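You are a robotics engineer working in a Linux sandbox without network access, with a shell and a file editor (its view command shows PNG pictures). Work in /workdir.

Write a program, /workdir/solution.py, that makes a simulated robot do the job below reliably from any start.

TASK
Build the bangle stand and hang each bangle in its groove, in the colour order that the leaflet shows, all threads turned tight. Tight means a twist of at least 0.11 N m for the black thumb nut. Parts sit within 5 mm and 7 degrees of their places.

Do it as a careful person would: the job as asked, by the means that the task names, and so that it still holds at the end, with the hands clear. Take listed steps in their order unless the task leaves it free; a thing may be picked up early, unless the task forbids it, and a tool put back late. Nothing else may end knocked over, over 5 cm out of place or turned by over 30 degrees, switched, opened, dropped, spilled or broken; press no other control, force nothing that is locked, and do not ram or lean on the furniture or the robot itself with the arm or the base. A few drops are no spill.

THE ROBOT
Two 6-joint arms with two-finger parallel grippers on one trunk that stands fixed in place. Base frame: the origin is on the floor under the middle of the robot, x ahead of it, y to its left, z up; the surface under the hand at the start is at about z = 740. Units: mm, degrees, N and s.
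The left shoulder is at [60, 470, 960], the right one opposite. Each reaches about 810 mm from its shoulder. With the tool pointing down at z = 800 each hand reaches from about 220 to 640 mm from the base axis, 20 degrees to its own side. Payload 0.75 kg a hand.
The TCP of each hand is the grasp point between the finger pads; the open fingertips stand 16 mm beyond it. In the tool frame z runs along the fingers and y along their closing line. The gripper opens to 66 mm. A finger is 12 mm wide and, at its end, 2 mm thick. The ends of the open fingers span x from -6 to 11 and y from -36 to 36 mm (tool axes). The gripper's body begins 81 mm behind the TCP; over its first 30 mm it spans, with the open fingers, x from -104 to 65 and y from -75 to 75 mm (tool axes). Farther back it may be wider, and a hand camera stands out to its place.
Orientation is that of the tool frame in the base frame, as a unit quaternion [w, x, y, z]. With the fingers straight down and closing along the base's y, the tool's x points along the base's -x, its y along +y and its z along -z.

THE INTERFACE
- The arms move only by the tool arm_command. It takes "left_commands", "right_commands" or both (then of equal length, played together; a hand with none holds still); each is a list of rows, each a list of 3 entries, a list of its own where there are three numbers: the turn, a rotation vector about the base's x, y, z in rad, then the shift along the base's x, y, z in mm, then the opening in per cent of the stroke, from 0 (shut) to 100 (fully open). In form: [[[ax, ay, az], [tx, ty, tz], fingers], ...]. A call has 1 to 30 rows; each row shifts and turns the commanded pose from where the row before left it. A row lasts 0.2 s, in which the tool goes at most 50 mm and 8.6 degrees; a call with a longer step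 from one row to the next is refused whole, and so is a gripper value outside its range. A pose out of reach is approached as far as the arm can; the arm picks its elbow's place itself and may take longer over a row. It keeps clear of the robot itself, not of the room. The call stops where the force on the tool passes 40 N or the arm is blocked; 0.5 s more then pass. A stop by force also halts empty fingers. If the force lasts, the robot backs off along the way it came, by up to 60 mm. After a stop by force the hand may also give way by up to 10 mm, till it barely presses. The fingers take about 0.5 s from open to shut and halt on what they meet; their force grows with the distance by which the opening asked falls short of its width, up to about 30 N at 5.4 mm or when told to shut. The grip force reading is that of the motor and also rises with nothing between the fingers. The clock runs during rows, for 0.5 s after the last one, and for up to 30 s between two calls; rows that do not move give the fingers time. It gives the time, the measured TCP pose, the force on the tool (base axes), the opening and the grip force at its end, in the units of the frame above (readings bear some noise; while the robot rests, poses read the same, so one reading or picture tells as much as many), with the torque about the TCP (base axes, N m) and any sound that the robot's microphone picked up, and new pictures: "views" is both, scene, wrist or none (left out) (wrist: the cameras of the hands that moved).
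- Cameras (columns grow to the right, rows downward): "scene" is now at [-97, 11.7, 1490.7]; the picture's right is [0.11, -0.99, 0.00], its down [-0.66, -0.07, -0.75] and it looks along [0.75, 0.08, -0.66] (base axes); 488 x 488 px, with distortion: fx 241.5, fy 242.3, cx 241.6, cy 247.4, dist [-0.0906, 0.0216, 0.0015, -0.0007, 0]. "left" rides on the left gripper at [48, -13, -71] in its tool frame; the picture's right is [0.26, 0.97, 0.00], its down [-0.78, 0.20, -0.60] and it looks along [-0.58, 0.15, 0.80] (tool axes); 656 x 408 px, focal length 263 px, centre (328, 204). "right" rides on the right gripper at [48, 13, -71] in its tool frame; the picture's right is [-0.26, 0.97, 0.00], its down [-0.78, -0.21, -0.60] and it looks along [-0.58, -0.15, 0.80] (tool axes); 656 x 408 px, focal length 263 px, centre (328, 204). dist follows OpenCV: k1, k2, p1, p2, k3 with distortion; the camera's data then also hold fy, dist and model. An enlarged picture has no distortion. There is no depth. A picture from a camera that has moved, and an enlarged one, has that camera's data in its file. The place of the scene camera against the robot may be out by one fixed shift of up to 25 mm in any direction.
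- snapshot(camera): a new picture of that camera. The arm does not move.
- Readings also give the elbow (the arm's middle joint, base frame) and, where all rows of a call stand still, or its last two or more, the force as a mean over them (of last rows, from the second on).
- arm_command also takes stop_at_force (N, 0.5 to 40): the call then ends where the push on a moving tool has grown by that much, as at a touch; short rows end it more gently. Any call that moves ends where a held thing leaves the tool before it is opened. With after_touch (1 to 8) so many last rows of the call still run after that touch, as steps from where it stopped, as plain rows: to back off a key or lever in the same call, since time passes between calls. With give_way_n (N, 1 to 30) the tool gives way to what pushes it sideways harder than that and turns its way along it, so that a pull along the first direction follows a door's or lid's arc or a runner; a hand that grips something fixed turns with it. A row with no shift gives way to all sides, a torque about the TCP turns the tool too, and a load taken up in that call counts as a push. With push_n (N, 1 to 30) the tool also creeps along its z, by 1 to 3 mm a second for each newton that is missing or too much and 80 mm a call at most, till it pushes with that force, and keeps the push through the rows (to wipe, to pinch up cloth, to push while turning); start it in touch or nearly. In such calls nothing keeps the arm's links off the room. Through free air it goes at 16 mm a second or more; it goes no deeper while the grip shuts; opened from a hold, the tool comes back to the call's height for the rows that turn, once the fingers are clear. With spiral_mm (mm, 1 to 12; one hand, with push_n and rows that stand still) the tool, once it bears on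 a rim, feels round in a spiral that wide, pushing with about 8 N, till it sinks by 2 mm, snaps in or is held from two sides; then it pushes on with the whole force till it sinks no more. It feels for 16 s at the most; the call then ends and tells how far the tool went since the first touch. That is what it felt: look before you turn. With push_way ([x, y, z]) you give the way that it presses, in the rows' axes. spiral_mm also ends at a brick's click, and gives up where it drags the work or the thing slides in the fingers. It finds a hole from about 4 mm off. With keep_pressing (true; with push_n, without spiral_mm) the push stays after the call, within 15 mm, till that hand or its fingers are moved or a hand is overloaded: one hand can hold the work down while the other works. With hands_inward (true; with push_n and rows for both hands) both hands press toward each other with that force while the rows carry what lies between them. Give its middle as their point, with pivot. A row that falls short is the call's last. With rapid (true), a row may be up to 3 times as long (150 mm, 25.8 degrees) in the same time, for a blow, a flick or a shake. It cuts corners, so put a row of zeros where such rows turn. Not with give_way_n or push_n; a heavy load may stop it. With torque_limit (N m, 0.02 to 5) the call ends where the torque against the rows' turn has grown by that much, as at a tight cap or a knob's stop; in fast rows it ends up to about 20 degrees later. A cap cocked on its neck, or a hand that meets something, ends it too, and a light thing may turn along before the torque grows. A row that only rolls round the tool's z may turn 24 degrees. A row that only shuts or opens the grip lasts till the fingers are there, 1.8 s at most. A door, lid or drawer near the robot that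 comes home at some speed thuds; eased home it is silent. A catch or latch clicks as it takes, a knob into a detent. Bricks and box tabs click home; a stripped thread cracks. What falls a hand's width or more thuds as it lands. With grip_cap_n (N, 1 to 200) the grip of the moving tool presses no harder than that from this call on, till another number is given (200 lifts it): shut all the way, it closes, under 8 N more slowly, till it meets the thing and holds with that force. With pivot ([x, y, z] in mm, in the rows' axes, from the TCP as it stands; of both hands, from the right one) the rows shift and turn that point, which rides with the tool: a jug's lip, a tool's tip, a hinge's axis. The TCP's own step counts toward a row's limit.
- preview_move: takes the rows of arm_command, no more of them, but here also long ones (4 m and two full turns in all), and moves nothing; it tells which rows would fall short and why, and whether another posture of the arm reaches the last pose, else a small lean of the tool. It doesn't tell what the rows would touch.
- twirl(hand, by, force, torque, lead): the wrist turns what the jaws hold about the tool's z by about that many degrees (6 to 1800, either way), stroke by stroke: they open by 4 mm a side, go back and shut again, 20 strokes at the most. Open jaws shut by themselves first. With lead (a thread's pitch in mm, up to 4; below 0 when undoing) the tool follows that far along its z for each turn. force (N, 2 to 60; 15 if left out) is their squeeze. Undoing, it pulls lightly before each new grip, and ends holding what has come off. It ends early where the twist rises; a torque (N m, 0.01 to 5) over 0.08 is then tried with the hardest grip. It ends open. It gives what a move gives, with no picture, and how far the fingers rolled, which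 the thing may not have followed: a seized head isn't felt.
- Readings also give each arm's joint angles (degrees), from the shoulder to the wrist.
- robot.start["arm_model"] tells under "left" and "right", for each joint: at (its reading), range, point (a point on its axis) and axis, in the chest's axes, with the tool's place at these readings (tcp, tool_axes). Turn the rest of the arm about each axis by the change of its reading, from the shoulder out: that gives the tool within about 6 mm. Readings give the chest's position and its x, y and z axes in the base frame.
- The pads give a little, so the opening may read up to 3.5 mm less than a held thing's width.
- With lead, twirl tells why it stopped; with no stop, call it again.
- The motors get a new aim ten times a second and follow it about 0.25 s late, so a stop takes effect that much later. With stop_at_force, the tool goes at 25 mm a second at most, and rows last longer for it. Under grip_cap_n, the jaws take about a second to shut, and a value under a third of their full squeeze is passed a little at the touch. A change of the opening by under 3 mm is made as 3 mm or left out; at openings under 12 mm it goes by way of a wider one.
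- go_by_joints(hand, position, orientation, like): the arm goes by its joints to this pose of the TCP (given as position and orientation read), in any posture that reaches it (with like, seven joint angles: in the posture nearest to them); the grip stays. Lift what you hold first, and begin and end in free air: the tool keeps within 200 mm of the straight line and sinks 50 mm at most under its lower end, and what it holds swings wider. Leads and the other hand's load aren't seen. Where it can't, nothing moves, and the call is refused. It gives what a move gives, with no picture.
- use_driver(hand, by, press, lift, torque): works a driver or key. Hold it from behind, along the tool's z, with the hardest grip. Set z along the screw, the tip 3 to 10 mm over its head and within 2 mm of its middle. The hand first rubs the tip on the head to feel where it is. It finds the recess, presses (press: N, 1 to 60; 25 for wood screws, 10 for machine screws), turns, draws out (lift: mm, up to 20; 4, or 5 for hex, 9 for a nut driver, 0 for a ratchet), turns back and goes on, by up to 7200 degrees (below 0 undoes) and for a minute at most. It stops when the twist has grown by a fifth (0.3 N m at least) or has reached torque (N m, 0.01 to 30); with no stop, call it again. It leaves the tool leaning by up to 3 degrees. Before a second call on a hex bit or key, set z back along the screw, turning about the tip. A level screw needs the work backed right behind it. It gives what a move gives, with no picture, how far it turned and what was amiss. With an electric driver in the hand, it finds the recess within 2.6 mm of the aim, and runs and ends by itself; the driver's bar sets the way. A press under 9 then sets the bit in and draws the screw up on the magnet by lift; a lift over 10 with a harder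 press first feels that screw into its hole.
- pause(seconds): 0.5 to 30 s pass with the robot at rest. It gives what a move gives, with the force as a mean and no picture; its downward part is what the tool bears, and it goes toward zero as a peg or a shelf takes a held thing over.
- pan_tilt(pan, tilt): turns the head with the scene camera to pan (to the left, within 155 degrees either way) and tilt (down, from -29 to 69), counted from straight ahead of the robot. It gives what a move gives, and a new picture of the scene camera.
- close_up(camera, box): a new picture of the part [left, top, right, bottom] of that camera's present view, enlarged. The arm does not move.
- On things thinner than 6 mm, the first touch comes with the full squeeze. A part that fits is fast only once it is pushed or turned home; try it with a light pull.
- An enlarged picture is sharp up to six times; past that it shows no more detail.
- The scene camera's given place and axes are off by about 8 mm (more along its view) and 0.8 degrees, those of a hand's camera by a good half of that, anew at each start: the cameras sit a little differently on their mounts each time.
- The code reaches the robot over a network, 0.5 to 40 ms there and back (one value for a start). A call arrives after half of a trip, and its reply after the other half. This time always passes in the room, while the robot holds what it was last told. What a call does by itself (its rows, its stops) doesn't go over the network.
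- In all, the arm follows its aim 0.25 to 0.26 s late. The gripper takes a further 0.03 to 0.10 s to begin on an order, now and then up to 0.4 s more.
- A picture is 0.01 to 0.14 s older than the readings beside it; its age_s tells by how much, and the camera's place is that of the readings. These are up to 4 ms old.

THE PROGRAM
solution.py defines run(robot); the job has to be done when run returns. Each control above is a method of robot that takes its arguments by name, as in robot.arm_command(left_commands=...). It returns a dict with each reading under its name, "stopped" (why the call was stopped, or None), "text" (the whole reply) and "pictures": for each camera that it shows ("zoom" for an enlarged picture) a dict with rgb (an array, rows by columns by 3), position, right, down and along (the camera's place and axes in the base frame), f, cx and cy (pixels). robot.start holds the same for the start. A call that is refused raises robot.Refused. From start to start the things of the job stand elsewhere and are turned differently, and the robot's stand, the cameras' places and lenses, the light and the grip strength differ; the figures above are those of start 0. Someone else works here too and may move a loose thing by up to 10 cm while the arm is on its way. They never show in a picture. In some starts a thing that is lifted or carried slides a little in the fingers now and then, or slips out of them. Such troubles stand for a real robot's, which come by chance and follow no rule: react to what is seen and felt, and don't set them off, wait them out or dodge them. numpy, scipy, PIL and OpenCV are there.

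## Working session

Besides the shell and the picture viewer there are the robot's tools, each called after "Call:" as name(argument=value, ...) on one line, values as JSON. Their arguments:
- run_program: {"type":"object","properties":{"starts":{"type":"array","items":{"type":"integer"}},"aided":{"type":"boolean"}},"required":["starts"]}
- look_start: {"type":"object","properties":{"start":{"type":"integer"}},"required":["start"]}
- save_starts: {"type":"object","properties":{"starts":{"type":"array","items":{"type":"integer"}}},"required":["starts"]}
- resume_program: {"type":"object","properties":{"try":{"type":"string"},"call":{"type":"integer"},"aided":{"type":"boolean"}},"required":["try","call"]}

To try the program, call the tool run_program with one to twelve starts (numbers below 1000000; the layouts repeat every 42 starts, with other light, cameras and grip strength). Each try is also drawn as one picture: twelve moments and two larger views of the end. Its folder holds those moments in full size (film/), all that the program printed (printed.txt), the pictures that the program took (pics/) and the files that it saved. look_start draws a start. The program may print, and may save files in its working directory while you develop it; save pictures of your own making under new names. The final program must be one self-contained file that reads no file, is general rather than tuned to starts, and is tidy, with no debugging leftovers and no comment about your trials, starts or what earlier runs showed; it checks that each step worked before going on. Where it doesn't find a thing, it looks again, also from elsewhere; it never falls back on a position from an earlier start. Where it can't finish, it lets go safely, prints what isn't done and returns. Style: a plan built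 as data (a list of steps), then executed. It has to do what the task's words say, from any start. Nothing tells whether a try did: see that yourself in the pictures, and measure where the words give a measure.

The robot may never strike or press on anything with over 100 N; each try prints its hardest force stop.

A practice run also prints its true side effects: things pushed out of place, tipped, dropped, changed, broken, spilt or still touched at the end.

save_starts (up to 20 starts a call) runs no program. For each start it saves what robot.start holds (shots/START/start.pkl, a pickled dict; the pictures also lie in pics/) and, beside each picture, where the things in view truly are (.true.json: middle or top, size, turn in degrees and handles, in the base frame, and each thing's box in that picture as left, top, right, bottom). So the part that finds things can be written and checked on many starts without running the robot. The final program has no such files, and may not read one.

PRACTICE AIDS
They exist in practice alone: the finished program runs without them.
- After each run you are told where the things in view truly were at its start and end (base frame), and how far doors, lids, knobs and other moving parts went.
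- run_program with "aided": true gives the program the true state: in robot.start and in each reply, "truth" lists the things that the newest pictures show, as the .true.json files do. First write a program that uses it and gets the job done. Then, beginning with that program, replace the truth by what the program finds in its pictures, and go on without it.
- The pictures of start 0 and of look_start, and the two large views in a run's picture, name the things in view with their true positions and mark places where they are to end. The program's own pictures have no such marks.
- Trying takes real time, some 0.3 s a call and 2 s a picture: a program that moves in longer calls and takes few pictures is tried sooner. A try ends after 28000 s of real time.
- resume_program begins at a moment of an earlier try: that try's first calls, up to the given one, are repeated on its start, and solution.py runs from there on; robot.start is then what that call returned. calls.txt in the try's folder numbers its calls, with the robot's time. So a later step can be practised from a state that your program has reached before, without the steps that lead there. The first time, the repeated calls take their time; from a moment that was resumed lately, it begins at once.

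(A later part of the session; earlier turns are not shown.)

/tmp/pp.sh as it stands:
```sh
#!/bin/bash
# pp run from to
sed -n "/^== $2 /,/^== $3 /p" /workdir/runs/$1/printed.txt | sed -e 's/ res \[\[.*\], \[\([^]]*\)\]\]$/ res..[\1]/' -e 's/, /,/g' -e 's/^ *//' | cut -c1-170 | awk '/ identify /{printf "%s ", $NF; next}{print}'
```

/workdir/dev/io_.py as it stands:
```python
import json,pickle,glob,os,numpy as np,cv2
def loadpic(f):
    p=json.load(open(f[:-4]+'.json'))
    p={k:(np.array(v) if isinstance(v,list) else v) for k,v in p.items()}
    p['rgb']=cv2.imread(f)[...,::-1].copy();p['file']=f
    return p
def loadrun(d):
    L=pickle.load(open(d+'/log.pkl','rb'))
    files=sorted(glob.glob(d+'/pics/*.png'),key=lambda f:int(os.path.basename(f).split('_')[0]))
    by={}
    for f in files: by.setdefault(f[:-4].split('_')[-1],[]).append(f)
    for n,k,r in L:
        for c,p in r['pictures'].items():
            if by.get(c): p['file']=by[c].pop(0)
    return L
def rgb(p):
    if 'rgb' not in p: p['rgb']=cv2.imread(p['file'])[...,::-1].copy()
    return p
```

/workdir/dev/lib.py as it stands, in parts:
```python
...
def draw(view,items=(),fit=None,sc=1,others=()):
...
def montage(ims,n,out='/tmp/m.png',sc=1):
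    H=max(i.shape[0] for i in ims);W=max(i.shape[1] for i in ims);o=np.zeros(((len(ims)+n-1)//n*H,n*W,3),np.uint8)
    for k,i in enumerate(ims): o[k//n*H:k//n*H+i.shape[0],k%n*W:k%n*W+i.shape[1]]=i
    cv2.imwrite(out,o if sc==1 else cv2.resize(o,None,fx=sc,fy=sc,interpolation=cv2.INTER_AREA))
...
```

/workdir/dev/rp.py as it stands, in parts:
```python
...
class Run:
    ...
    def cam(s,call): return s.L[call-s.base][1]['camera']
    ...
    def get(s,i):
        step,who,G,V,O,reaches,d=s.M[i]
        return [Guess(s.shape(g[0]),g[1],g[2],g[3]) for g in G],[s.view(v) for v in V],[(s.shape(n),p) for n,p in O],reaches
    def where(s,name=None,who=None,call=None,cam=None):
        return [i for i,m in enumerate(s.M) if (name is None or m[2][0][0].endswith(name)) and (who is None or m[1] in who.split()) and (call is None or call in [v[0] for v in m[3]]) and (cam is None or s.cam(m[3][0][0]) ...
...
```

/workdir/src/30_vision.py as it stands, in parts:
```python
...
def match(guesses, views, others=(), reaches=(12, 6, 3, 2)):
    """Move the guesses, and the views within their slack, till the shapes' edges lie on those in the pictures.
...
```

Call:
resume_program(try="030_start134", call=454, aided=true)

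```text
start 134: the program ran to its end; ended at 941 s after 337 calls; force stops 0; side effects: bs nut0 is still touched; picture: runs/034_start134/film.png
truly, at the start (base frame, mm): bangle stand foot middle [472.0, 61.0, 752.0], turned -85.0 degrees; price sign middle [563.0, -262.0, 772.0], turned -88.0 degrees; short post middle [545.0, 298.0, 801.0], turned -93.0 degrees; long velvet roll middle [339.0, 473.0, 764.0], turned -100.0 degrees; red bangle middle [469.0, -204.0, 777.0], turned -88.0 degrees; orange bangle middle [374.0, -123.0, 777.0], turned -88.0 degrees; yellow bangle middle [380.0, -291.0, 777.0], turned -88.0 degrees; green bangle middle [471.0, -246.0, 777.0], turned -88.0 degrees; middling post middle [552.0, 434.0, 826.0], turned -93.0 degrees; long velvet roll middle [373.0, 255.0, 761.0], turned -179.0 degrees; teal bangle middle [377.0, -207.0, 777.0], turned -88.0 degrees; blue bangle middle [466.0, -120.0, 777.0], turned -88.0 degrees; purple bangle middle [472.0, -288.0, 777.0], turned -88.0 degrees; pink bangle middle [375.0, -165.0, 777.0], turned -88.0 degrees; tall post middle [549.0, 366.0, 851.0], turned -93.0 degrees; short velvet roll middle [485.0, 423.0, 764.0], turned -110.0 degrees
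truly, at the end (base frame, mm): bangle stand foot middle [335.0, 58.0, 752.0], turned -20.0 degrees; price sign middle [299.0, -41.0, 777.0], turned -19.0 degrees; short post middle [311.0, 0.0, 798.0], turned 70.0 degrees; long velvet roll middle [310.0, 2.0, 820.0], turned 160.0 degrees; red bangle middle [469.0, -204.0, 777.0], turned -88.0 degrees; orange bangle middle [374.0, -123.0, 777.0], turned -88.0 degrees; yellow bangle middle [380.0, -291.0, 777.0], turned -88.0 degrees; green bangle middle [471.0, -246.0, 777.0], turned -88.0 degrees; middling post middle [340.0, 73.0, 822.0], turned -109.0 degrees; long velvet roll middle [340.0, 73.0, 870.0], turned -22.0 degrees; teal bangle middle [377.0, -207.0, 777.0], turned -88.0 degrees; blue bangle middle [466.0, -120.0, 777.0], turned -88.0 degrees; purple bangle middle [472.0, -288.0, 777.0], turned -88.0 degrees; pink bangle middle [375.0, -165.0, 777.0], turned -88.0 degrees; tall post middle [366.0, 148.0, 847.0], turned -110.0 degrees; short velvet roll middle [366.0, 148.0, 920.0], turned 160.0 degrees
 2 
   742 stroke w 20.3 Mz 0.07 off [0.6, -0.8, 1.3]
   744 settle [1.2, 0.5, 1.5] -> [0.3, -0.8, -0.8] 0.1 n 1 
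   745 stroke w 20.0 Mz 0.03 off [0.7, 0.3, -0.7]
   749 measure [(0.8, 107), (0.84, 16), (0.91, 231)] chg [2.4, 0.6] at [-0.3, 0.2, 5.2] [1.5, 0.0, -0.0] drift [1.3, 0.4, 0.3] par [0.0, 0.3]
   750 settle [1.4, 1.5, 2.0] -> [0.3, -0.3, -0.2] 0.3 n 1 
   751 stroke w 20.3 Mz 0.03 off [0.8, -0.7, 0.4]
   754 settle [-0.8, -0.3, 2.2] -> [-0.4, -0.3, 0.2] 0.3 n 2 
   755 stroke w 20.3 Mz 0.03 off [0.1, 0.2, 0.2]
   757 stroke w 20.0 Mz 0.04 off [0.1, -0.1, 0.7]
   761 measure [(0.79, 99), (0.79, 15), (0.9, 225)] chg [2.6, 0.7] at [-0.5, 0.0, 2.6] [1.8, 0.5, 0.0] drift [1.6, 0.5, 0.5] par [0.1, 0.2]
   762 settle [0.7, 0.7, 1.3] -> [0.1, -0.7, 0.4] 0.4 n 1 
   763 stroke w 20.3 Mz 0.05 off [0.4, -0.2, 0.5]
   766 settle [-0.1, -2.1, 1.6] -> [-0.4, 0.0, 1.3] 0.5 n 2 
   767 stroke w 20.3 Mz 0.2 off [0.7, 1.7, 2.2]
Trying to turn the low nut tight: the right arm was stopped: stopped in row 17 (right hand): the held thing left the tool; the commanded pose is now the measured one
   771 turning right 0 [211.3, -88.7]
   773 travel right [312.1, 22.3, 883.7] tilt 0 q [61, 43, 57, -3, 82, -152] off [2.3, 1.8, 4.7]
   776 measure [(0.76, 150), (0.6, 12), (0.91, 294)] chg [2.4, 0.8] at [1.1, 0.9, 1.5] [1.7, -0.1, -0.0] drift [1.1, 0.6, 0.3] par [0.1, 0.4]
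   778 settle [1.3, 1.7, 7.3] -> [-0.3, 0.1, -0.2] 0.6 n 1 
Trying to turn the low nut tight: the right arm was stopped: stopped in row 10 (right hand): the held thing left the tool; the commanded pose is now the measured one
   781 turning left 0 [90.7, -209.3]
   782 travel right [422.7, -166.0, 1036.3] tilt 44 q [20, 16, 84, 43, 82, -95] off [1.8, 1.4, 6.3]
   783 foot [330.9, 82.3] 73.4 0.97 vs expected [4.5, 0.0]
   784 sight right True 0.89 104 chg [0.0, 0.0] res [[0.9, 0.5], [0.5, 0.3], [13.3, 2.0], [1.6, 0.4], [6.0, 1.3], [0.4, 0.1], [2.5, 0.4], [0.7, 0.1], [0.4, 0.1], [0.9, 0.0], [0.2, 0.0], [0.3, 0.0], [0.2, 0.1], [0.2, 0.0]]
   785 travel left [310.9, 24.3, 882.5] tilt 0 q [61, 43, 58, -3, 82, 146] off [0.6, 0.0, 4.0]
   788 measure [(0.79, 157), (0.25, 3), (0.85, 339)] chg [1.9, 2.4] at [0.0, -0.6, 1.7] [0.7, 2.1, 0.0] drift [0.9, 0.2, 0.7] par [0.1, 0.3]
   790 settle [-0.3, -1.4, 2.1] -> [-0.5, -0.7, 0.6] 0.5 n 1 
Trying to turn the low nut tight: the left arm was stopped: stopped in row 9 (left hand): the held thing left the tool; the commanded pose is now the measured one
GAVE UP
real 980
```

```bash
cd /workdir; grep -E "^==|Trying|GAVE|stroke|turning|measure|grip|sight_part" runs/034_start134/printed.txt | sed -e 's/, /,/g' -e 's/^ *//' -e 's/ drift.*//' | cut -c1-140 | head -120
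```

```text
== 13 put the top nut in its place (call 454,sim 388,real 0,cpu 0)
Trying to put the top nut in its place: the nut is no longer where it was
Trying to put the top nut in its place: the nut is no longer where it was
Trying to put the top nut in its place: the nut is no longer where it was
GAVE UP
== 14 turn the top nut tight (call 481,sim 441,real 60,cpu 7)
489 sight_part [-0.3,-1.9,-0.8] 2.1 0.57 60
496 grip 20.0
503 measure [(0.58,45),(0.97,142),(0.89,342)] chg [1.4,1.0] at [2.2,-0.7,33.9] [-0.9,-0.3,0.0]
507 measure [(0.58,47),(0.94,145),(0.91,345)] chg [0.1,0.6] at [0.4,-0.8,15.0] [-0.2,0.4,-0.0]
517 measure [(0.61,48),(0.98,116),(0.87,292)] chg [0.5,0.4] at [-0.2,-0.1,8.0] [-0.1,0.4,-0.0]
522 measure [(0.72,184),(0.98,119),(0.89,367)] chg [1.9,1.7] at [-0.2,-0.1,7.6] [0.2,1.5,0.0]
522 turning left 0 [105.8,-194.2]
529 measure [(0.85,182),(0.96,129),(0.93,491)] chg [0.5,0.8] at [-0.1,-0.1,7.5] [-0.0,0.7,0.0]
531 stroke w 20.3 Mz 0.04 off [0.7,-0.6,-0.2]
533 stroke w 20.3 Mz 0.07 off [0.4,-0.6,0.6]
535 stroke w 20.0 Mz 0.06 off [1.0,-0.6,0.5]
539 measure [(0.77,122),(0.98,121),(0.9,435)] chg [2.4,1.4] at [-0.1,-0.4,5.1] [-0.6,1.9,0.0]
540 stroke w 20.3 Mz 0.04 off [-0.0,-0.7,1.1]
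542 stroke w 20.3 Mz 0.07 off [0.6,-0.8,1.4]
544 stroke w 20.0 Mz 0.04 off [0.2,-0.9,1.0]
548 measure [(0.79,130),(0.96,120),(0.92,421)] chg [2.4,0.5] at [-0.2,-0.3,2.7] [-0.2,1.6,0.0]
550 stroke w 20.3 Mz 0.06 off [-0.1,-1.1,0.4]
552 stroke w 20.3 Mz 0.28 off [0.4,-0.1,1.4]
554 stroke w 20.0 Mz 0.31 off [1.7,1.3,1.2]
558 measure [(0.76,122),(0.96,122),(0.93,408)] chg [0.9,0.2] at [-0.3,-0.4,1.8] [-0.3,1.5,-0.0]
== 15 put the middle nut in its place (call 560,sim 570,real 287,cpu 15)
565 sight_part [-1.2,-0.8,1.0] 0.2 0.72 44
571 grip 20.0
579 measure [(0.68,52),(1.0,49),(0.88,225)] chg [3.0,0.7] at [1.8,-2.1,35.2] [0.1,0.0,0.0]
586 measure [(0.71,53),(0.5,32),(0.93,203)] chg [0.9,0.7] at [-1.7,0.2,13.8] [0.8,-0.1,-0.0]
597 measure [(0.9,39),(0.47,29),(0.93,185)] chg [0.3,0.6] at [-0.6,0.6,8.5] [0.9,0.1,0.0]
602 measure [(0.89,46),(0.46,28),(0.87,163)] chg [0.2,0.4] at [-0.6,0.4,8.4] [0.5,-0.2,0.0]
607 measure [(0.71,150),(0.46,29),(0.93,277)] chg [3.6,1.9] at [-0.2,0.5,8.7] [0.4,0.8,-0.0]
== 16 turn the middle nut tight (call 607,sim 616,real 372,cpu 20)
607 turning left 0 [97.5,-202.5]
614 measure [(0.85,165),(0.58,37),(0.95,480)] chg [1.1,1.0] at [0.2,-0.1,8.2] [-0.4,1.0,0.0]
618 stroke w 20.3 Mz 0.04 off [0.1,-2.0,-0.5]
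621 stroke w 20.0 Mz 0.02 off [0.5,-2.9,0.5]
623 stroke w 20.3 Mz 0.04 off [-1.0,-1.7,-0.0]
627 measure [(0.8,116),(0.57,36),(0.92,429)] chg [2.4,1.0] at [-0.2,-0.0,5.8] [0.5,1.1,0.0]
630 stroke w 20.3 Mz 0.04 off [0.3,-1.1,1.3]
634 stroke w 20.0 Mz 0.03 off [-0.7,-0.9,0.4]
637 stroke w 20.3 Mz 0.02 off [-0.0,-1.5,2.8]
641 measure [(0.78,133),(0.57,36),(0.92,419)] chg [2.5,0.5] at [0.1,0.1,3.3] [0.9,1.4,-0.0]
643 stroke w 20.3 Mz 0.07 off [-0.0,-1.6,2.5]
646 stroke w 20.3 Mz 0.3 off [0.9,-0.8,4.0]
Trying to turn the middle nut tight: the left arm was stopped: stopped in row 7 (left hand): the held thing left the tool; the commanded pos
652 turning left 0 [97.6,-202.4]
656 measure [(0.74,166),(0.53,34),(0.94,481)] chg [1.0,0.9] at [-0.0,0.3,2.3] [-0.0,1.3,0.0]
659 stroke w 20.3 Mz 0.28 off [-0.6,-0.5,0.7]
662 stroke w 20.3 Mz 0.26 off [0.7,-1.0,1.7]
666 measure [(0.74,109),(0.59,38),(0.92,394)] chg [0.3,0.6] at [-0.2,0.1,2.4] [0.5,1.6,-0.0]
668 stroke w 20.0 Mz 0.29 off [0.5,-1.3,2.1]
672 measure [(0.78,132),(0.56,36),(0.92,386)] chg [0.2,0.8] at [-0.1,0.2,2.4] [1.3,1.6,-0.0]
675 stroke w 20.0 Mz 0.3 off [0.6,-1.0,2.1]
679 measure [(0.77,130),(0.56,36),(0.92,382)] chg [0.1,0.2] at [0.0,0.2,2.4] [1.1,1.7,-0.0]
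Trying to turn the middle nut tight: the middle nut does not run down
681 turning left 0 [97.6,-202.4]
685 measure [(0.8,178),(0.52,33),(0.94,462)] chg [0.2,0.7] at [-0.0,0.4,2.4] [0.5,1.3,-0.0]
Trying to turn the middle nut tight: the left arm was stopped: stopped in row 8 (left hand): the held thing left the tool; the commanded pos
GAVE UP
== 17 put the low nut in its place (call 692,sim 782,real 674,cpu 27)
697 sight_part [-6.2,0.1,6.4] 1.5 0.81 70
702 grip 20.3
709 measure [(0.74,79),(0.92,28),(0.84,210)] chg [0.6,0.8] at [0.7,-0.9,29.8] [-0.4,-0.6,0.0]
713 measure [(0.88,81),(0.87,26),(0.89,204)] chg [0.7,0.0] at [-0.5,0.3,16.2] [0.3,0.1,0.0]
726 measure [(0.93,59),(0.77,10),(0.87,177)] chg [0.5,0.7] at [-0.7,0.8,7.7] [0.1,-0.2,-0.0]
731 measure [(0.79,125),(0.77,10),(0.88,226)] chg [2.0,1.6] at [-0.8,0.8,7.6] [0.2,1.6,-0.0]
== 18 turn the low nut tight (call 731,sim 812,real 742,cpu 30)
731 turning right 0 [211.3,-88.7]
735 measure [(0.83,179),(0.78,14),(0.91,294)] chg [0.2,1.4] at [-0.4,0.7,7.6] [0.6,0.2,-0.0]
738 stroke w 20.0 Mz 0.04 off [0.4,-0.8,-0.1]
742 stroke w 20.3 Mz 0.07 off [0.6,-0.8,1.3]
745 stroke w 20.0 Mz 0.03 off [0.7,0.3,-0.7]
749 measure [(0.8,107),(0.84,16),(0.91,231)] chg [2.4,0.6] at [-0.3,0.2,5.2] [1.5,0.0,-0.0]
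751 stroke w 20.3 Mz 0.03 off [0.8,-0.7,0.4]
755 stroke w 20.3 Mz 0.03 off [0.1,0.2,0.2]
757 stroke w 20.0 Mz 0.04 off [0.1,-0.1,0.7]
761 measure [(0.79,99),(0.79,15),(0.9,225)] chg [2.6,0.7] at [-0.5,0.0,2.6] [1.8,0.5,0.0]
763 stroke w 20.3 Mz 0.05 off [0.4,-0.2,0.5]
767 stroke w 20.3 Mz 0.2 off [0.7,1.7,2.2]
Trying to turn the low nut tight: the right arm was stopped: stopped in row 17 (right hand): the held thing left the tool; the commanded pos
771 turning right 0 [211.3,-88.7]
776 measure [(0.76,150),(0.6,12),(0.91,294)] chg [2.4,0.8] at [1.1,0.9,1.5] [1.7,-0.1,-0.0]
Trying to turn the low nut tight: the right arm was stopped: stopped in row 10 (right hand): the held thing left the tool; the commanded pos
781 turning left 0 [90.7,-209.3]
788 measure [(0.79,157),(0.25,3),(0.85,339)] chg [1.9,2.4] at [0.0,-0.6,1.7] [0.7,2.1,0.0]
Trying to turn the low nut tight: the left arm was stopped: stopped in row 9 (left hand): the held thing left the tool; the commanded pose i
GAVE UP
```

```bash
cd /workdir/dev; /tmp/pp.sh 034_start134 13 14 | head -8; python - <<'E'
from rp import *
R=Run('034_start134');ims=[]
print(set(str(r.get('sound') or r.get('sounds') or [l for l in r.get('text','').split('\n') if 'sound' in l or 'heard' in l]) for n,k,r in R.L))
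calls=[m[3][0][0] for m in R.M if m[2][0][0]=='nut' and len(m[3])==1];calls=sorted(set(calls));print(calls,[R.cam(c) for c in calls])
for call in [c for c in calls if R.cam(c)!='scene'][:1]+[489]:
    i=max(R.where(call=call),key=lambda i:R.M[i][2][0][6]);G,V,O,re=R.get(i);match(G,V,O,re);print(call,G[0].share,G[0].count);V[0].image=V[0].image*1.5;ims.append(draw(V[0],[(G[0].shape,G[0].pose)],others=O))
for call in (558,679):
    i=R.where(call=call)[-1];G,V,O,re=R.get(i);D=match(G,V,O,re)
    for v,d in list(zip(V,D))[::2]:
        v.image=v.image*1.5;ims.append(draw(v,[(g.shape,d@g.pose) for g in G],others=[(s,d@p) for s,p in O]))
montage(ims,3,'/tmp/m.jpg')
E
```

```text
== 13 put the top nut in its place (call 454,sim 388,real 0,cpu 0)
455 travel left [277.7,375.4,1036.3] tilt 44 q [-2,-27,132,44,74,-96] off [-0.6,-1.5,0.7]
457 sight left True 1.0 171 chg [0.2,0.1] res..[0.3,0.1]
458 travel right [464.3,-342.3,790.5] tilt 44 q [-2,44,86,35,81,-141] off [-1.4,-0.1,1.8]
0.67 Trying to put the top nut in its place: the nut is no longer where it was
460 travel left [290.0,440.0,1060.0] tilt 0 q [14,-18,110,-2,91,8] off [-0.0,0.0,-4.2]
461 travel right [290.0,-430.0,1060.0] tilt 0 q [6,-23,114,-3,92,5] off [-0.7,0.4,-1.7]
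1.55 464 find nut [445.3,-309.4,745.9] ([445.0,-309.3,748.0],[0.0,-0.0,1.0])
{'[]'}
[459, 464, 469, 474, 479, 484, 489, 565, 697] ['right', 'scene', 'right', 'scene', 'right', 'scene', 'right', 'right', 'right']
459 0.5416666666666666 51
489 0.5849056603773585 62
```

View /tmp/m.jpg

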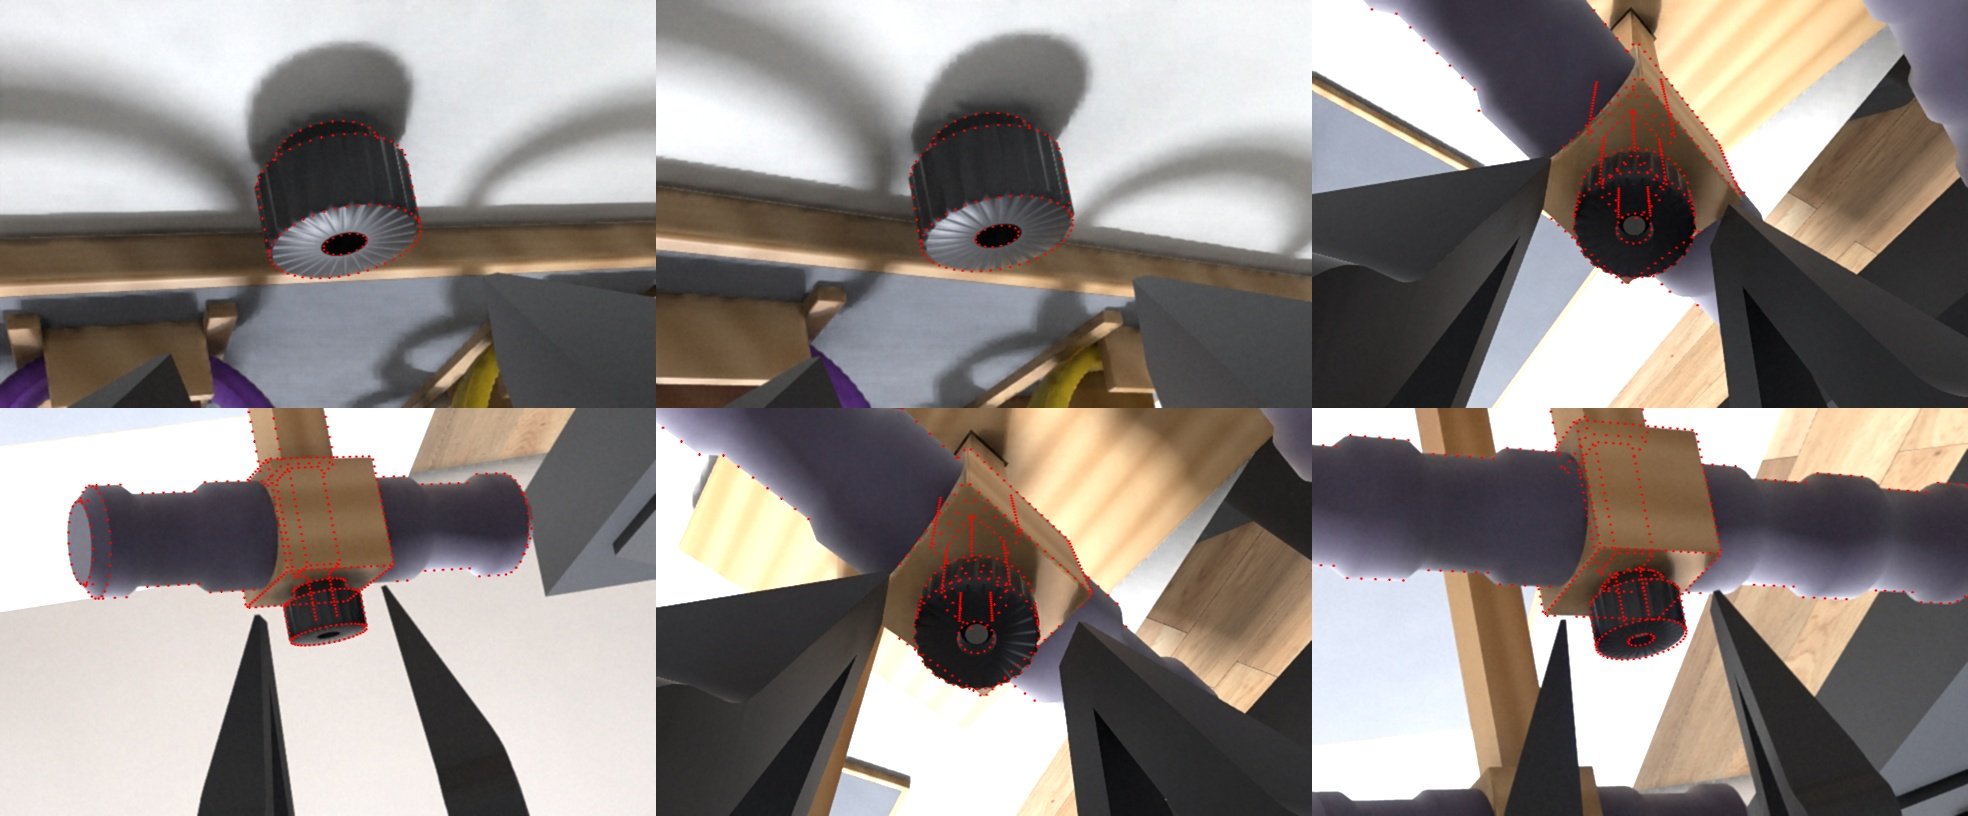

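```bash
cd /workdir; wc -l src/*.py; cat src/60_bench.py
```

```text
   129 src/10_geometry.py
    68 src/20_kinematics.py
   201 src/25_solids.py
   357 src/30_vision.py
   230 src/40_parts.py
   292 src/50_robot.py
   149 src/55_planning.py
   139 src/57_sliding.py
   293 src/60_bench.py
   512 src/70_skills.py
    48 src/80_plan.py
  2418 total


# --------------------------------------------------------------- the bench

ON_TABLE = spread([0.02, 0.02, 4], [8, 8, 0.05])
LOOSE = spread([3, 3, 5], [4, 4, 3])
OWN_SLACK, WATCHER_SLACK, HEAD_SLACK = spread(0.4, 1.3), spread(0.3, 1.0), spread(0.15, 0.7)
SURE, LIKELY, POSSIBLE = 1.28, 1.15, 0.75      # scores of a find: its likeness and the share of its outline, added
WORK_AREA = np.array([[x, y, TABLE] for x in (200, 850) for y in (-560, 560)])


def square(centre, half, height=0.0):
    return centre + np.array(list(product((-half, half), (-half, half), (0, height))))


def is_darker(colour):
    light = colour.min(-1)
    return light < 0.6 * np.percentile(light, 80)


def brightening(grey):
    rise = np.log((np.roll(grey, -2, 1) + 10) / (np.roll(grey, 2, 1) + 10))
    return rise * (np.roll(grey, -3, 1) > 0.6 * np.percentile(grey, 80))


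def dark_line(grey):
    return 1 - grey / np.maximum(np.minimum(np.roll(grey, 2, 1), np.roll(grey, -2, 1)), 30)


class Part:
    """A part of the job. pose is None while it is lost, and seen is where it last was; place is where it is mounted."""

    def __init__(self, name, seen):
        self.name, self.kind, self.shape = name, KINDS[name], KINDS[name].shape
        self.pose, self.seen, self.place = None, seen, None

    def lose(self, seen):
        self.pose, self.seen, self.place = None, seen, None


class Bench:
    """The robot, and what it knows of the things on the table."""

    def __init__(self, robot):
        self.head, self.arms = Head(robot), []
        self.arms += [Arm(robot, hand, self.arms) for hand in SIDE]
        self.foot = Part("foot", WORK_AREA.mean(0))
        self.parts, self.fixtures, self.edge, self.watchers = [self.foot], [], None, set()

    def other(self, arm):
        return next(other for other in self.arms if other is not arm)

    def arm_near(self, point):
        return min(self.arms, key=lambda arm: norm(arm.shoulder - point))

    def mounted(self, name):
        return next((part for part in self.parts if part.place == name), None)

    def target(self, name):
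        return self.mounted(PLACES[name].parent).pose @ PLACES[name].offset

    def things(self, *without):
        without += tuple(arm.load for arm in self.arms)
        return self.fixtures + [(part.shape, part.pose) for part in self.parts
                                if part.pose is not None and part not in without]

    def ground(self, point):
        """The height of what there is to lie on at a point."""
        for shape, pose in self.things():
            if shape in (TRAY, FOOT) and (np.abs(put(inv(pose), point)[:2]) < shape.corners[2, :2]).all():
                return pose[2, 3]
        return TABLE

    # Getting about

    def space(self, arm, *without):
        return Space(self.things(*without) + self.other(arm).bodies())

    def travel(self, arm, pose, margin=20.0):
        path = route(self.space(arm), arm, pose, margin)
        self.watchers.discard(arm)
        arm.follow(path).go()

    def viewpoint(self, arm, target, options):
        """The first pose that is open to an arm, of those from which its camera sees a target below its fingers."""
        space = self.space(arm)
        for azimuth, elevation, distance in options:
            pose = tool_pose([0, 0, 0], azimuth + 180, 74 - elevation)
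            eye = target + distance * (np.cos(rad(elevation)) * heading(azimuth) + np.sin(rad(elevation)) * EZ)
            pose[:3, 3] = eye - put(pose, arm.mount[:3, 3])
            q = arm.joints_for(pose)
            if within_range(q, 6) and min(space.gap(*body) for body in moving_bodies(arm, q)) > 30:
                return pose
        raise Trouble(f"the {arm.hand} camera has nowhere to look from")

    def watch(self, arm):
        """Set an idle arm's camera where it sees the stand from the side, under the other hand."""
        if arm in self.watchers:
            return
        side, along = -SIDE[arm.hand], yaw_of(self.foot.pose[:3, 0])

        def cost(option):
            azimuth, elevation, distance = option
            blocked = max(0, 28 - abs(wrap(2 * (azimuth - along))) / 2)
            return abs(side * azimuth - 105) / 20 + blocked / 5 + abs(elevation - 30) / 8 + abs(distance - 420) / 60

        options = sorted(product(side * np.arange(75, 146, 10), (30, 38, 46), (350, 390, 420, 460)), key=cost)
        arm.opening = FULL_OPENING
        self.travel(arm, self.viewpoint(arm, put(self.foot.pose, [16, 0, 80]), options))
        self.locate_foot()
        arm.sight(FOOT, self.foot.pose, self.things(self.foot) + self.other(arm).bodies())
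        self.watchers.add(arm)

    def park(self, *arms):
        for arm in arms:
            if apart(arm.pose, PARK[arm.hand])[0] > 40:
                self.travel(arm, PARK[arm.hand])

    # Looking

    def look(self, camera, points, margin=25.0, slack=EXACT):
        view = camera.look(points, margin)
        view.slack = slack
        for arm in self.arms:
            for shape, pose in arm.bodies() if arm is not camera else []:
                view.cover(shape, pose, 1.5)
        return view

    def views(self, arm, points, margin):
        """Views from a working arm's own camera, the head and the other arm, if that is watching."""
        cameras = [(arm, OWN_SLACK), (self.head, HEAD_SLACK)]
        cameras += [(watcher, WATCHER_SLACK) for watcher in self.watchers if watcher is not arm]
        return [self.look(camera, points, margin, slack) for camera, slack in cameras]

    def search_foot(self, doubt):
        """A fit of the foot from scratch, with its holes and its slot where the picture is dark."""
        middle = shift(500 if self.edge is None else self.edge[0, 3] + 270, 0, FOOT_TOP - 6)
        score, rough = find_rectangle(self.look(self.head, WORK_AREA, 0), is_wood, FOOT_HALF + 2, 200, 24,
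                                      middle, (220, 300), 4.0, range(0, 180, 4))
        view, others = self.look(self.head, put(rough, FOOT.corners), 30), self.things(self.foot)
        pose = Guess(FOOT, shift(z=6) @ rough, doubt).fit([view], others, (24, 12, 6)).pose
        marks = [[x, 0, 0] for x in HOLE_X.values()] + [[SLOT_X, y, 0] for y in (-24, 0, 24)]
        pose = min((pose, pose @ turned(z=180)), key=lambda p: sample(view.image, view.project(put(p, marks))).mean())
        guess = Guess(FOOT, pose, doubt).fit([view], others, (8, 4, 3, 3))
        if score < 0.3 or guess.share < 0.55:
            raise Trouble("the foot is not in sight")
        return guess

    def locate_foot(self, expected=None):
        """Look whether the foot is where it should be, else search for it. What is mounted on it goes along."""
        expected = self.foot.pose if expected is None else expected
        view, others = self.look(self.head, put(expected, FOOT.corners), 20), self.things(self.foot)
        if view.shows(view.project(put(expected, FOOT.points))).mean() < 0.3:
            return
        starts = [expected @ level([x, y, 0], yaw) for yaw, x, y in product((0, -7, 7), (0, -14, 14), (0, -14, 14))]
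        guess = best_fit((Guess(FOOT, start, ON_TABLE).fit([view], others, (14, 10, 5, 2)) for start in starts), 0.6)
        if guess.share < 0.45:
            guess = self.search_foot(ON_TABLE)
        motion = level(guess.pose[:3, 3] * [1, 1, 0] + FOOT_TOP * EZ, yaw_of(guess.pose[:3, 0])) @ inv(self.foot.pose)
        if not near(motion @ self.foot.pose, self.foot.pose, 0.8, 0.4):
            for part in self.parts:
                if part.place:
                    part.pose = motion @ part.pose

    def identify(self, part, view, spot, reach, starts=()):
        """The score and the pose of the best fit of a part in a view, lying within reach of a spot."""
        others, kind = self.things(part), part.kind
        centre = np.r_[spot[:2], self.ground(spot)]
        starts = list(starts) + [pose for _, pose in search(view, part.shape, kind.rests, centre, reach, others)]
        starts += [pose @ kind.flip for pose in starts if kind.flip is not None]
        guesses = [Guess(part.shape, pose, LOOSE).fit([view], others, (8, 4, 2)) for pose in starts]
        guesses = [guess for guess in guesses if guess.count > 12 and self.vacant(part, guess.pose)]
        if not guesses:
            return 0.0, None
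        counts = np.array([guess.count for guess in guesses])
        scores = likeness(view, part.shape, [guess.pose for guess in guesses], others) + [g.share for g in guesses]
        best = (scores + 0.3 * counts / counts.max() + [hollowness(view, g.shape, g.pose) for g in guesses]).argmax()
        return scores[best], guesses[best].pose

    def vacant(self, part, pose):
        """Whether a loose part at this pose would have its middle clear of all other things."""
        middle = put(pose, [part.shape.middle])
        return bool(part.place) or all(shape.gap(put(inv(place), middle)) > 1 for shape, place in self.things(part))

    def find(self, part, camera, centre, reach):
        """Search a square of the table for a part, with a closer look at whatever may be it."""
        centre, best, spots = np.r_[centre[:2], (TABLE + TRAY_FLOOR) / 2], (LIKELY, None), []
        view = self.look(camera, square(centre, reach, 30), 10)
        for _, rough in search(view, part.shape, part.kind.rests, centre, reach, self.things(part), 6):
            spot = put(rough, part.shape.middle)
            if best[0] < SURE and self.vacant(part, rough) and all(norm(spot - seen) > 12 for seen in spots):
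                close = self.look(camera, put(rough, part.shape.corners), 25)
                best = max(best, self.identify(part, close, spot, 20), key=first)
                spots.append(spot)
        part.pose = best[1]
        return part.pose is not None

    def find_from_above(self, part, centre):
        arm, target = self.arm_near(centre), np.r_[centre[:2], TABLE]
        azimuths = yaw_of(arm.shoulder - centre) + np.array([0, -30, 30])
        with suppress(Trouble):
            self.travel(arm, self.viewpoint(arm, target, product(azimuths, (75, 65, 55, 45), (330, 400))))
            if self.find(part, arm, centre, 140):
                return True
        self.park(arm)
        return False

    def seek(self, part):
        """Find a lost part, with the head and with the hands' cameras: near where it was, then all over."""
        self.park(*self.arms)
        self.locate_foot()
        tiles = [np.array([self.edge[0, 3] + x, y, TABLE]) for x in (130, 380) for y in (-390, -130, 130, 390)]
        tiles.sort(key=lambda tile: norm(tile - part.seen))
        for spots in ([part.seen], tiles):
            if (any(self.find(part, self.head, spot, 150) for spot in spots)
                    or any(self.find_from_above(part, spot) for spot in spots[:4])):
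                return

    def sight_part(self, arm, part):
        """Where an arm's own camera sees a part that it is about to take."""
        middle = put(part.pose, part.shape.middle)
        view = self.look(arm, put(part.pose, part.shape.corners), 18)
        starts = [shift(*view.pose[:3, :2] @ offset) @ part.pose for offset in product((0, -3.5, 3.5), repeat=2)]
        guess = best_fit((Guess(part.shape, start, LOOSE).fit([view], self.things(part), (10, 6, 3, 2))
                          for start in starts), 0.75)
        if guess.share > 0.5 and (part.kind.flip is None or part.place):
            return guess.pose
        score, pose = self.identify(part, view, middle, 25, [guess.pose])
        if score < POSSIBLE:
            part.lose(middle)
            raise Trouble(f"the {part.name} is no longer where it was")
        return likest(part.kind, pose, part.pose)

    def supports(self, name):
        """Guesses of the mounted parts by which a place is told."""
        names = [PLACES[name].parent] + [name.replace("nut", "roll")] * (PLACES[name].part == "nut")
        doubts = {"foot": spread([0.02, 0.02, 0.5], [1, 1, 0.05]), "post": spread([1.5, 1.5, 1.5], 0.6), "roll": spread(2, 2)}
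        parts = [self.mounted(support) for support in names]
        return parts, [Guess(part.shape, part.pose, doubts[part.name.split()[-1]]) for part in parts]

    def measure(self, arm, part, pose, name, doubt):
        """Fit a part near a place, together with what carries that place, in all cameras at once.

        Returns its guess, and the motion that takes true places to those of the arm's own camera.
        """
        parts, guesses = self.supports(name)
        guess = Guess(part.shape, pose, doubt, put(pose, part.shape.middle))
        entry = put(self.target(name), part.shape.corners[part.shape.corners[:, 2].argmin()] * EZ)
        points = np.vstack([put(pose, part.shape.corners), square(entry, 16, 20)])
        drifts = match([guess] + guesses, self.views(arm, points, 14), self.things(part, *parts), (16, 16, 8, 4, 2))
        for support, fitted in zip(parts, guesses):
            if fitted.share > 0.3:
                support.pose = fitted.pose
        return guess, drifts[0]

    def measure_load(self, arm, name):
        guess, _ = self.measure(arm, arm.load, arm.pose @ arm.held, name, spread(2.5, 2.5))
        if guess.share < 0.4:
            view = self.look(arm, put(guess.start, guess.shape.corners), 25)
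            pose = Guess(guess.shape, guess.start, spread(10, 6), arm.pose[:3, 3]).fit([view], (), (30, 20, 10, 5, 3)).pose
            guess, _ = self.measure(arm, arm.load, pose, name, spread(2.5, 2.5))
        if guess.share < 0.25:
            raise Trouble(f"the {arm.load.name} is not seen in the {arm.hand} hand")
        arm.held = inv(arm.pose) @ guess.pose

    def misfit(self, name):
        """How far the part in a place is from it, in mm and degrees."""
        part, target = self.mounted(name), self.target(name)
        return apart(likest(part.kind, part.pose, target), target)

    def glimpse(self, arm, part):
        """Whether a part shows near where it should be, when looked at from close by."""
        middle = put(part.pose, part.shape.middle)
        azimuths = yaw_of(arm.shoulder - middle) + np.array([0, -35, 35, -70, 70])
        self.travel(arm, self.viewpoint(arm, middle, product(azimuths, (55, 40, 70), (200, 260, 330))))
        view = self.look(arm, put(part.pose, part.shape.corners), 30)
        guesses = [Guess(part.shape, part.pose @ shift(y=y), spread(5, 5)).fit([view], self.things(part), (14, 8, 4, 2))
                   for y in (0, -10, 10, -20, 20)]
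        best = max(guesses, key=lambda guess: guess.count)
        part.pose = best.pose if best.share > 0.4 else part.pose
        return best.share > 0.4

    def inspect(self, arm, name):
        """Measure the part in a place anew. Returns the motion from true places to those of the arm's camera."""
        part = self.mounted(name)
        guess, drift = self.measure(arm, part, part.pose, name, spread(3, 3))
        if guess.share < 0.3 and not self.glimpse(arm, part):
            part.lose(part.pose[:3, 3])
            raise Trouble(f"the {part.name} is not in its place")
        if guess.share < 0.3:
            return IDENTITY
        part.pose = likest(part.kind, guess.pose, self.target(name))
        return drift
```

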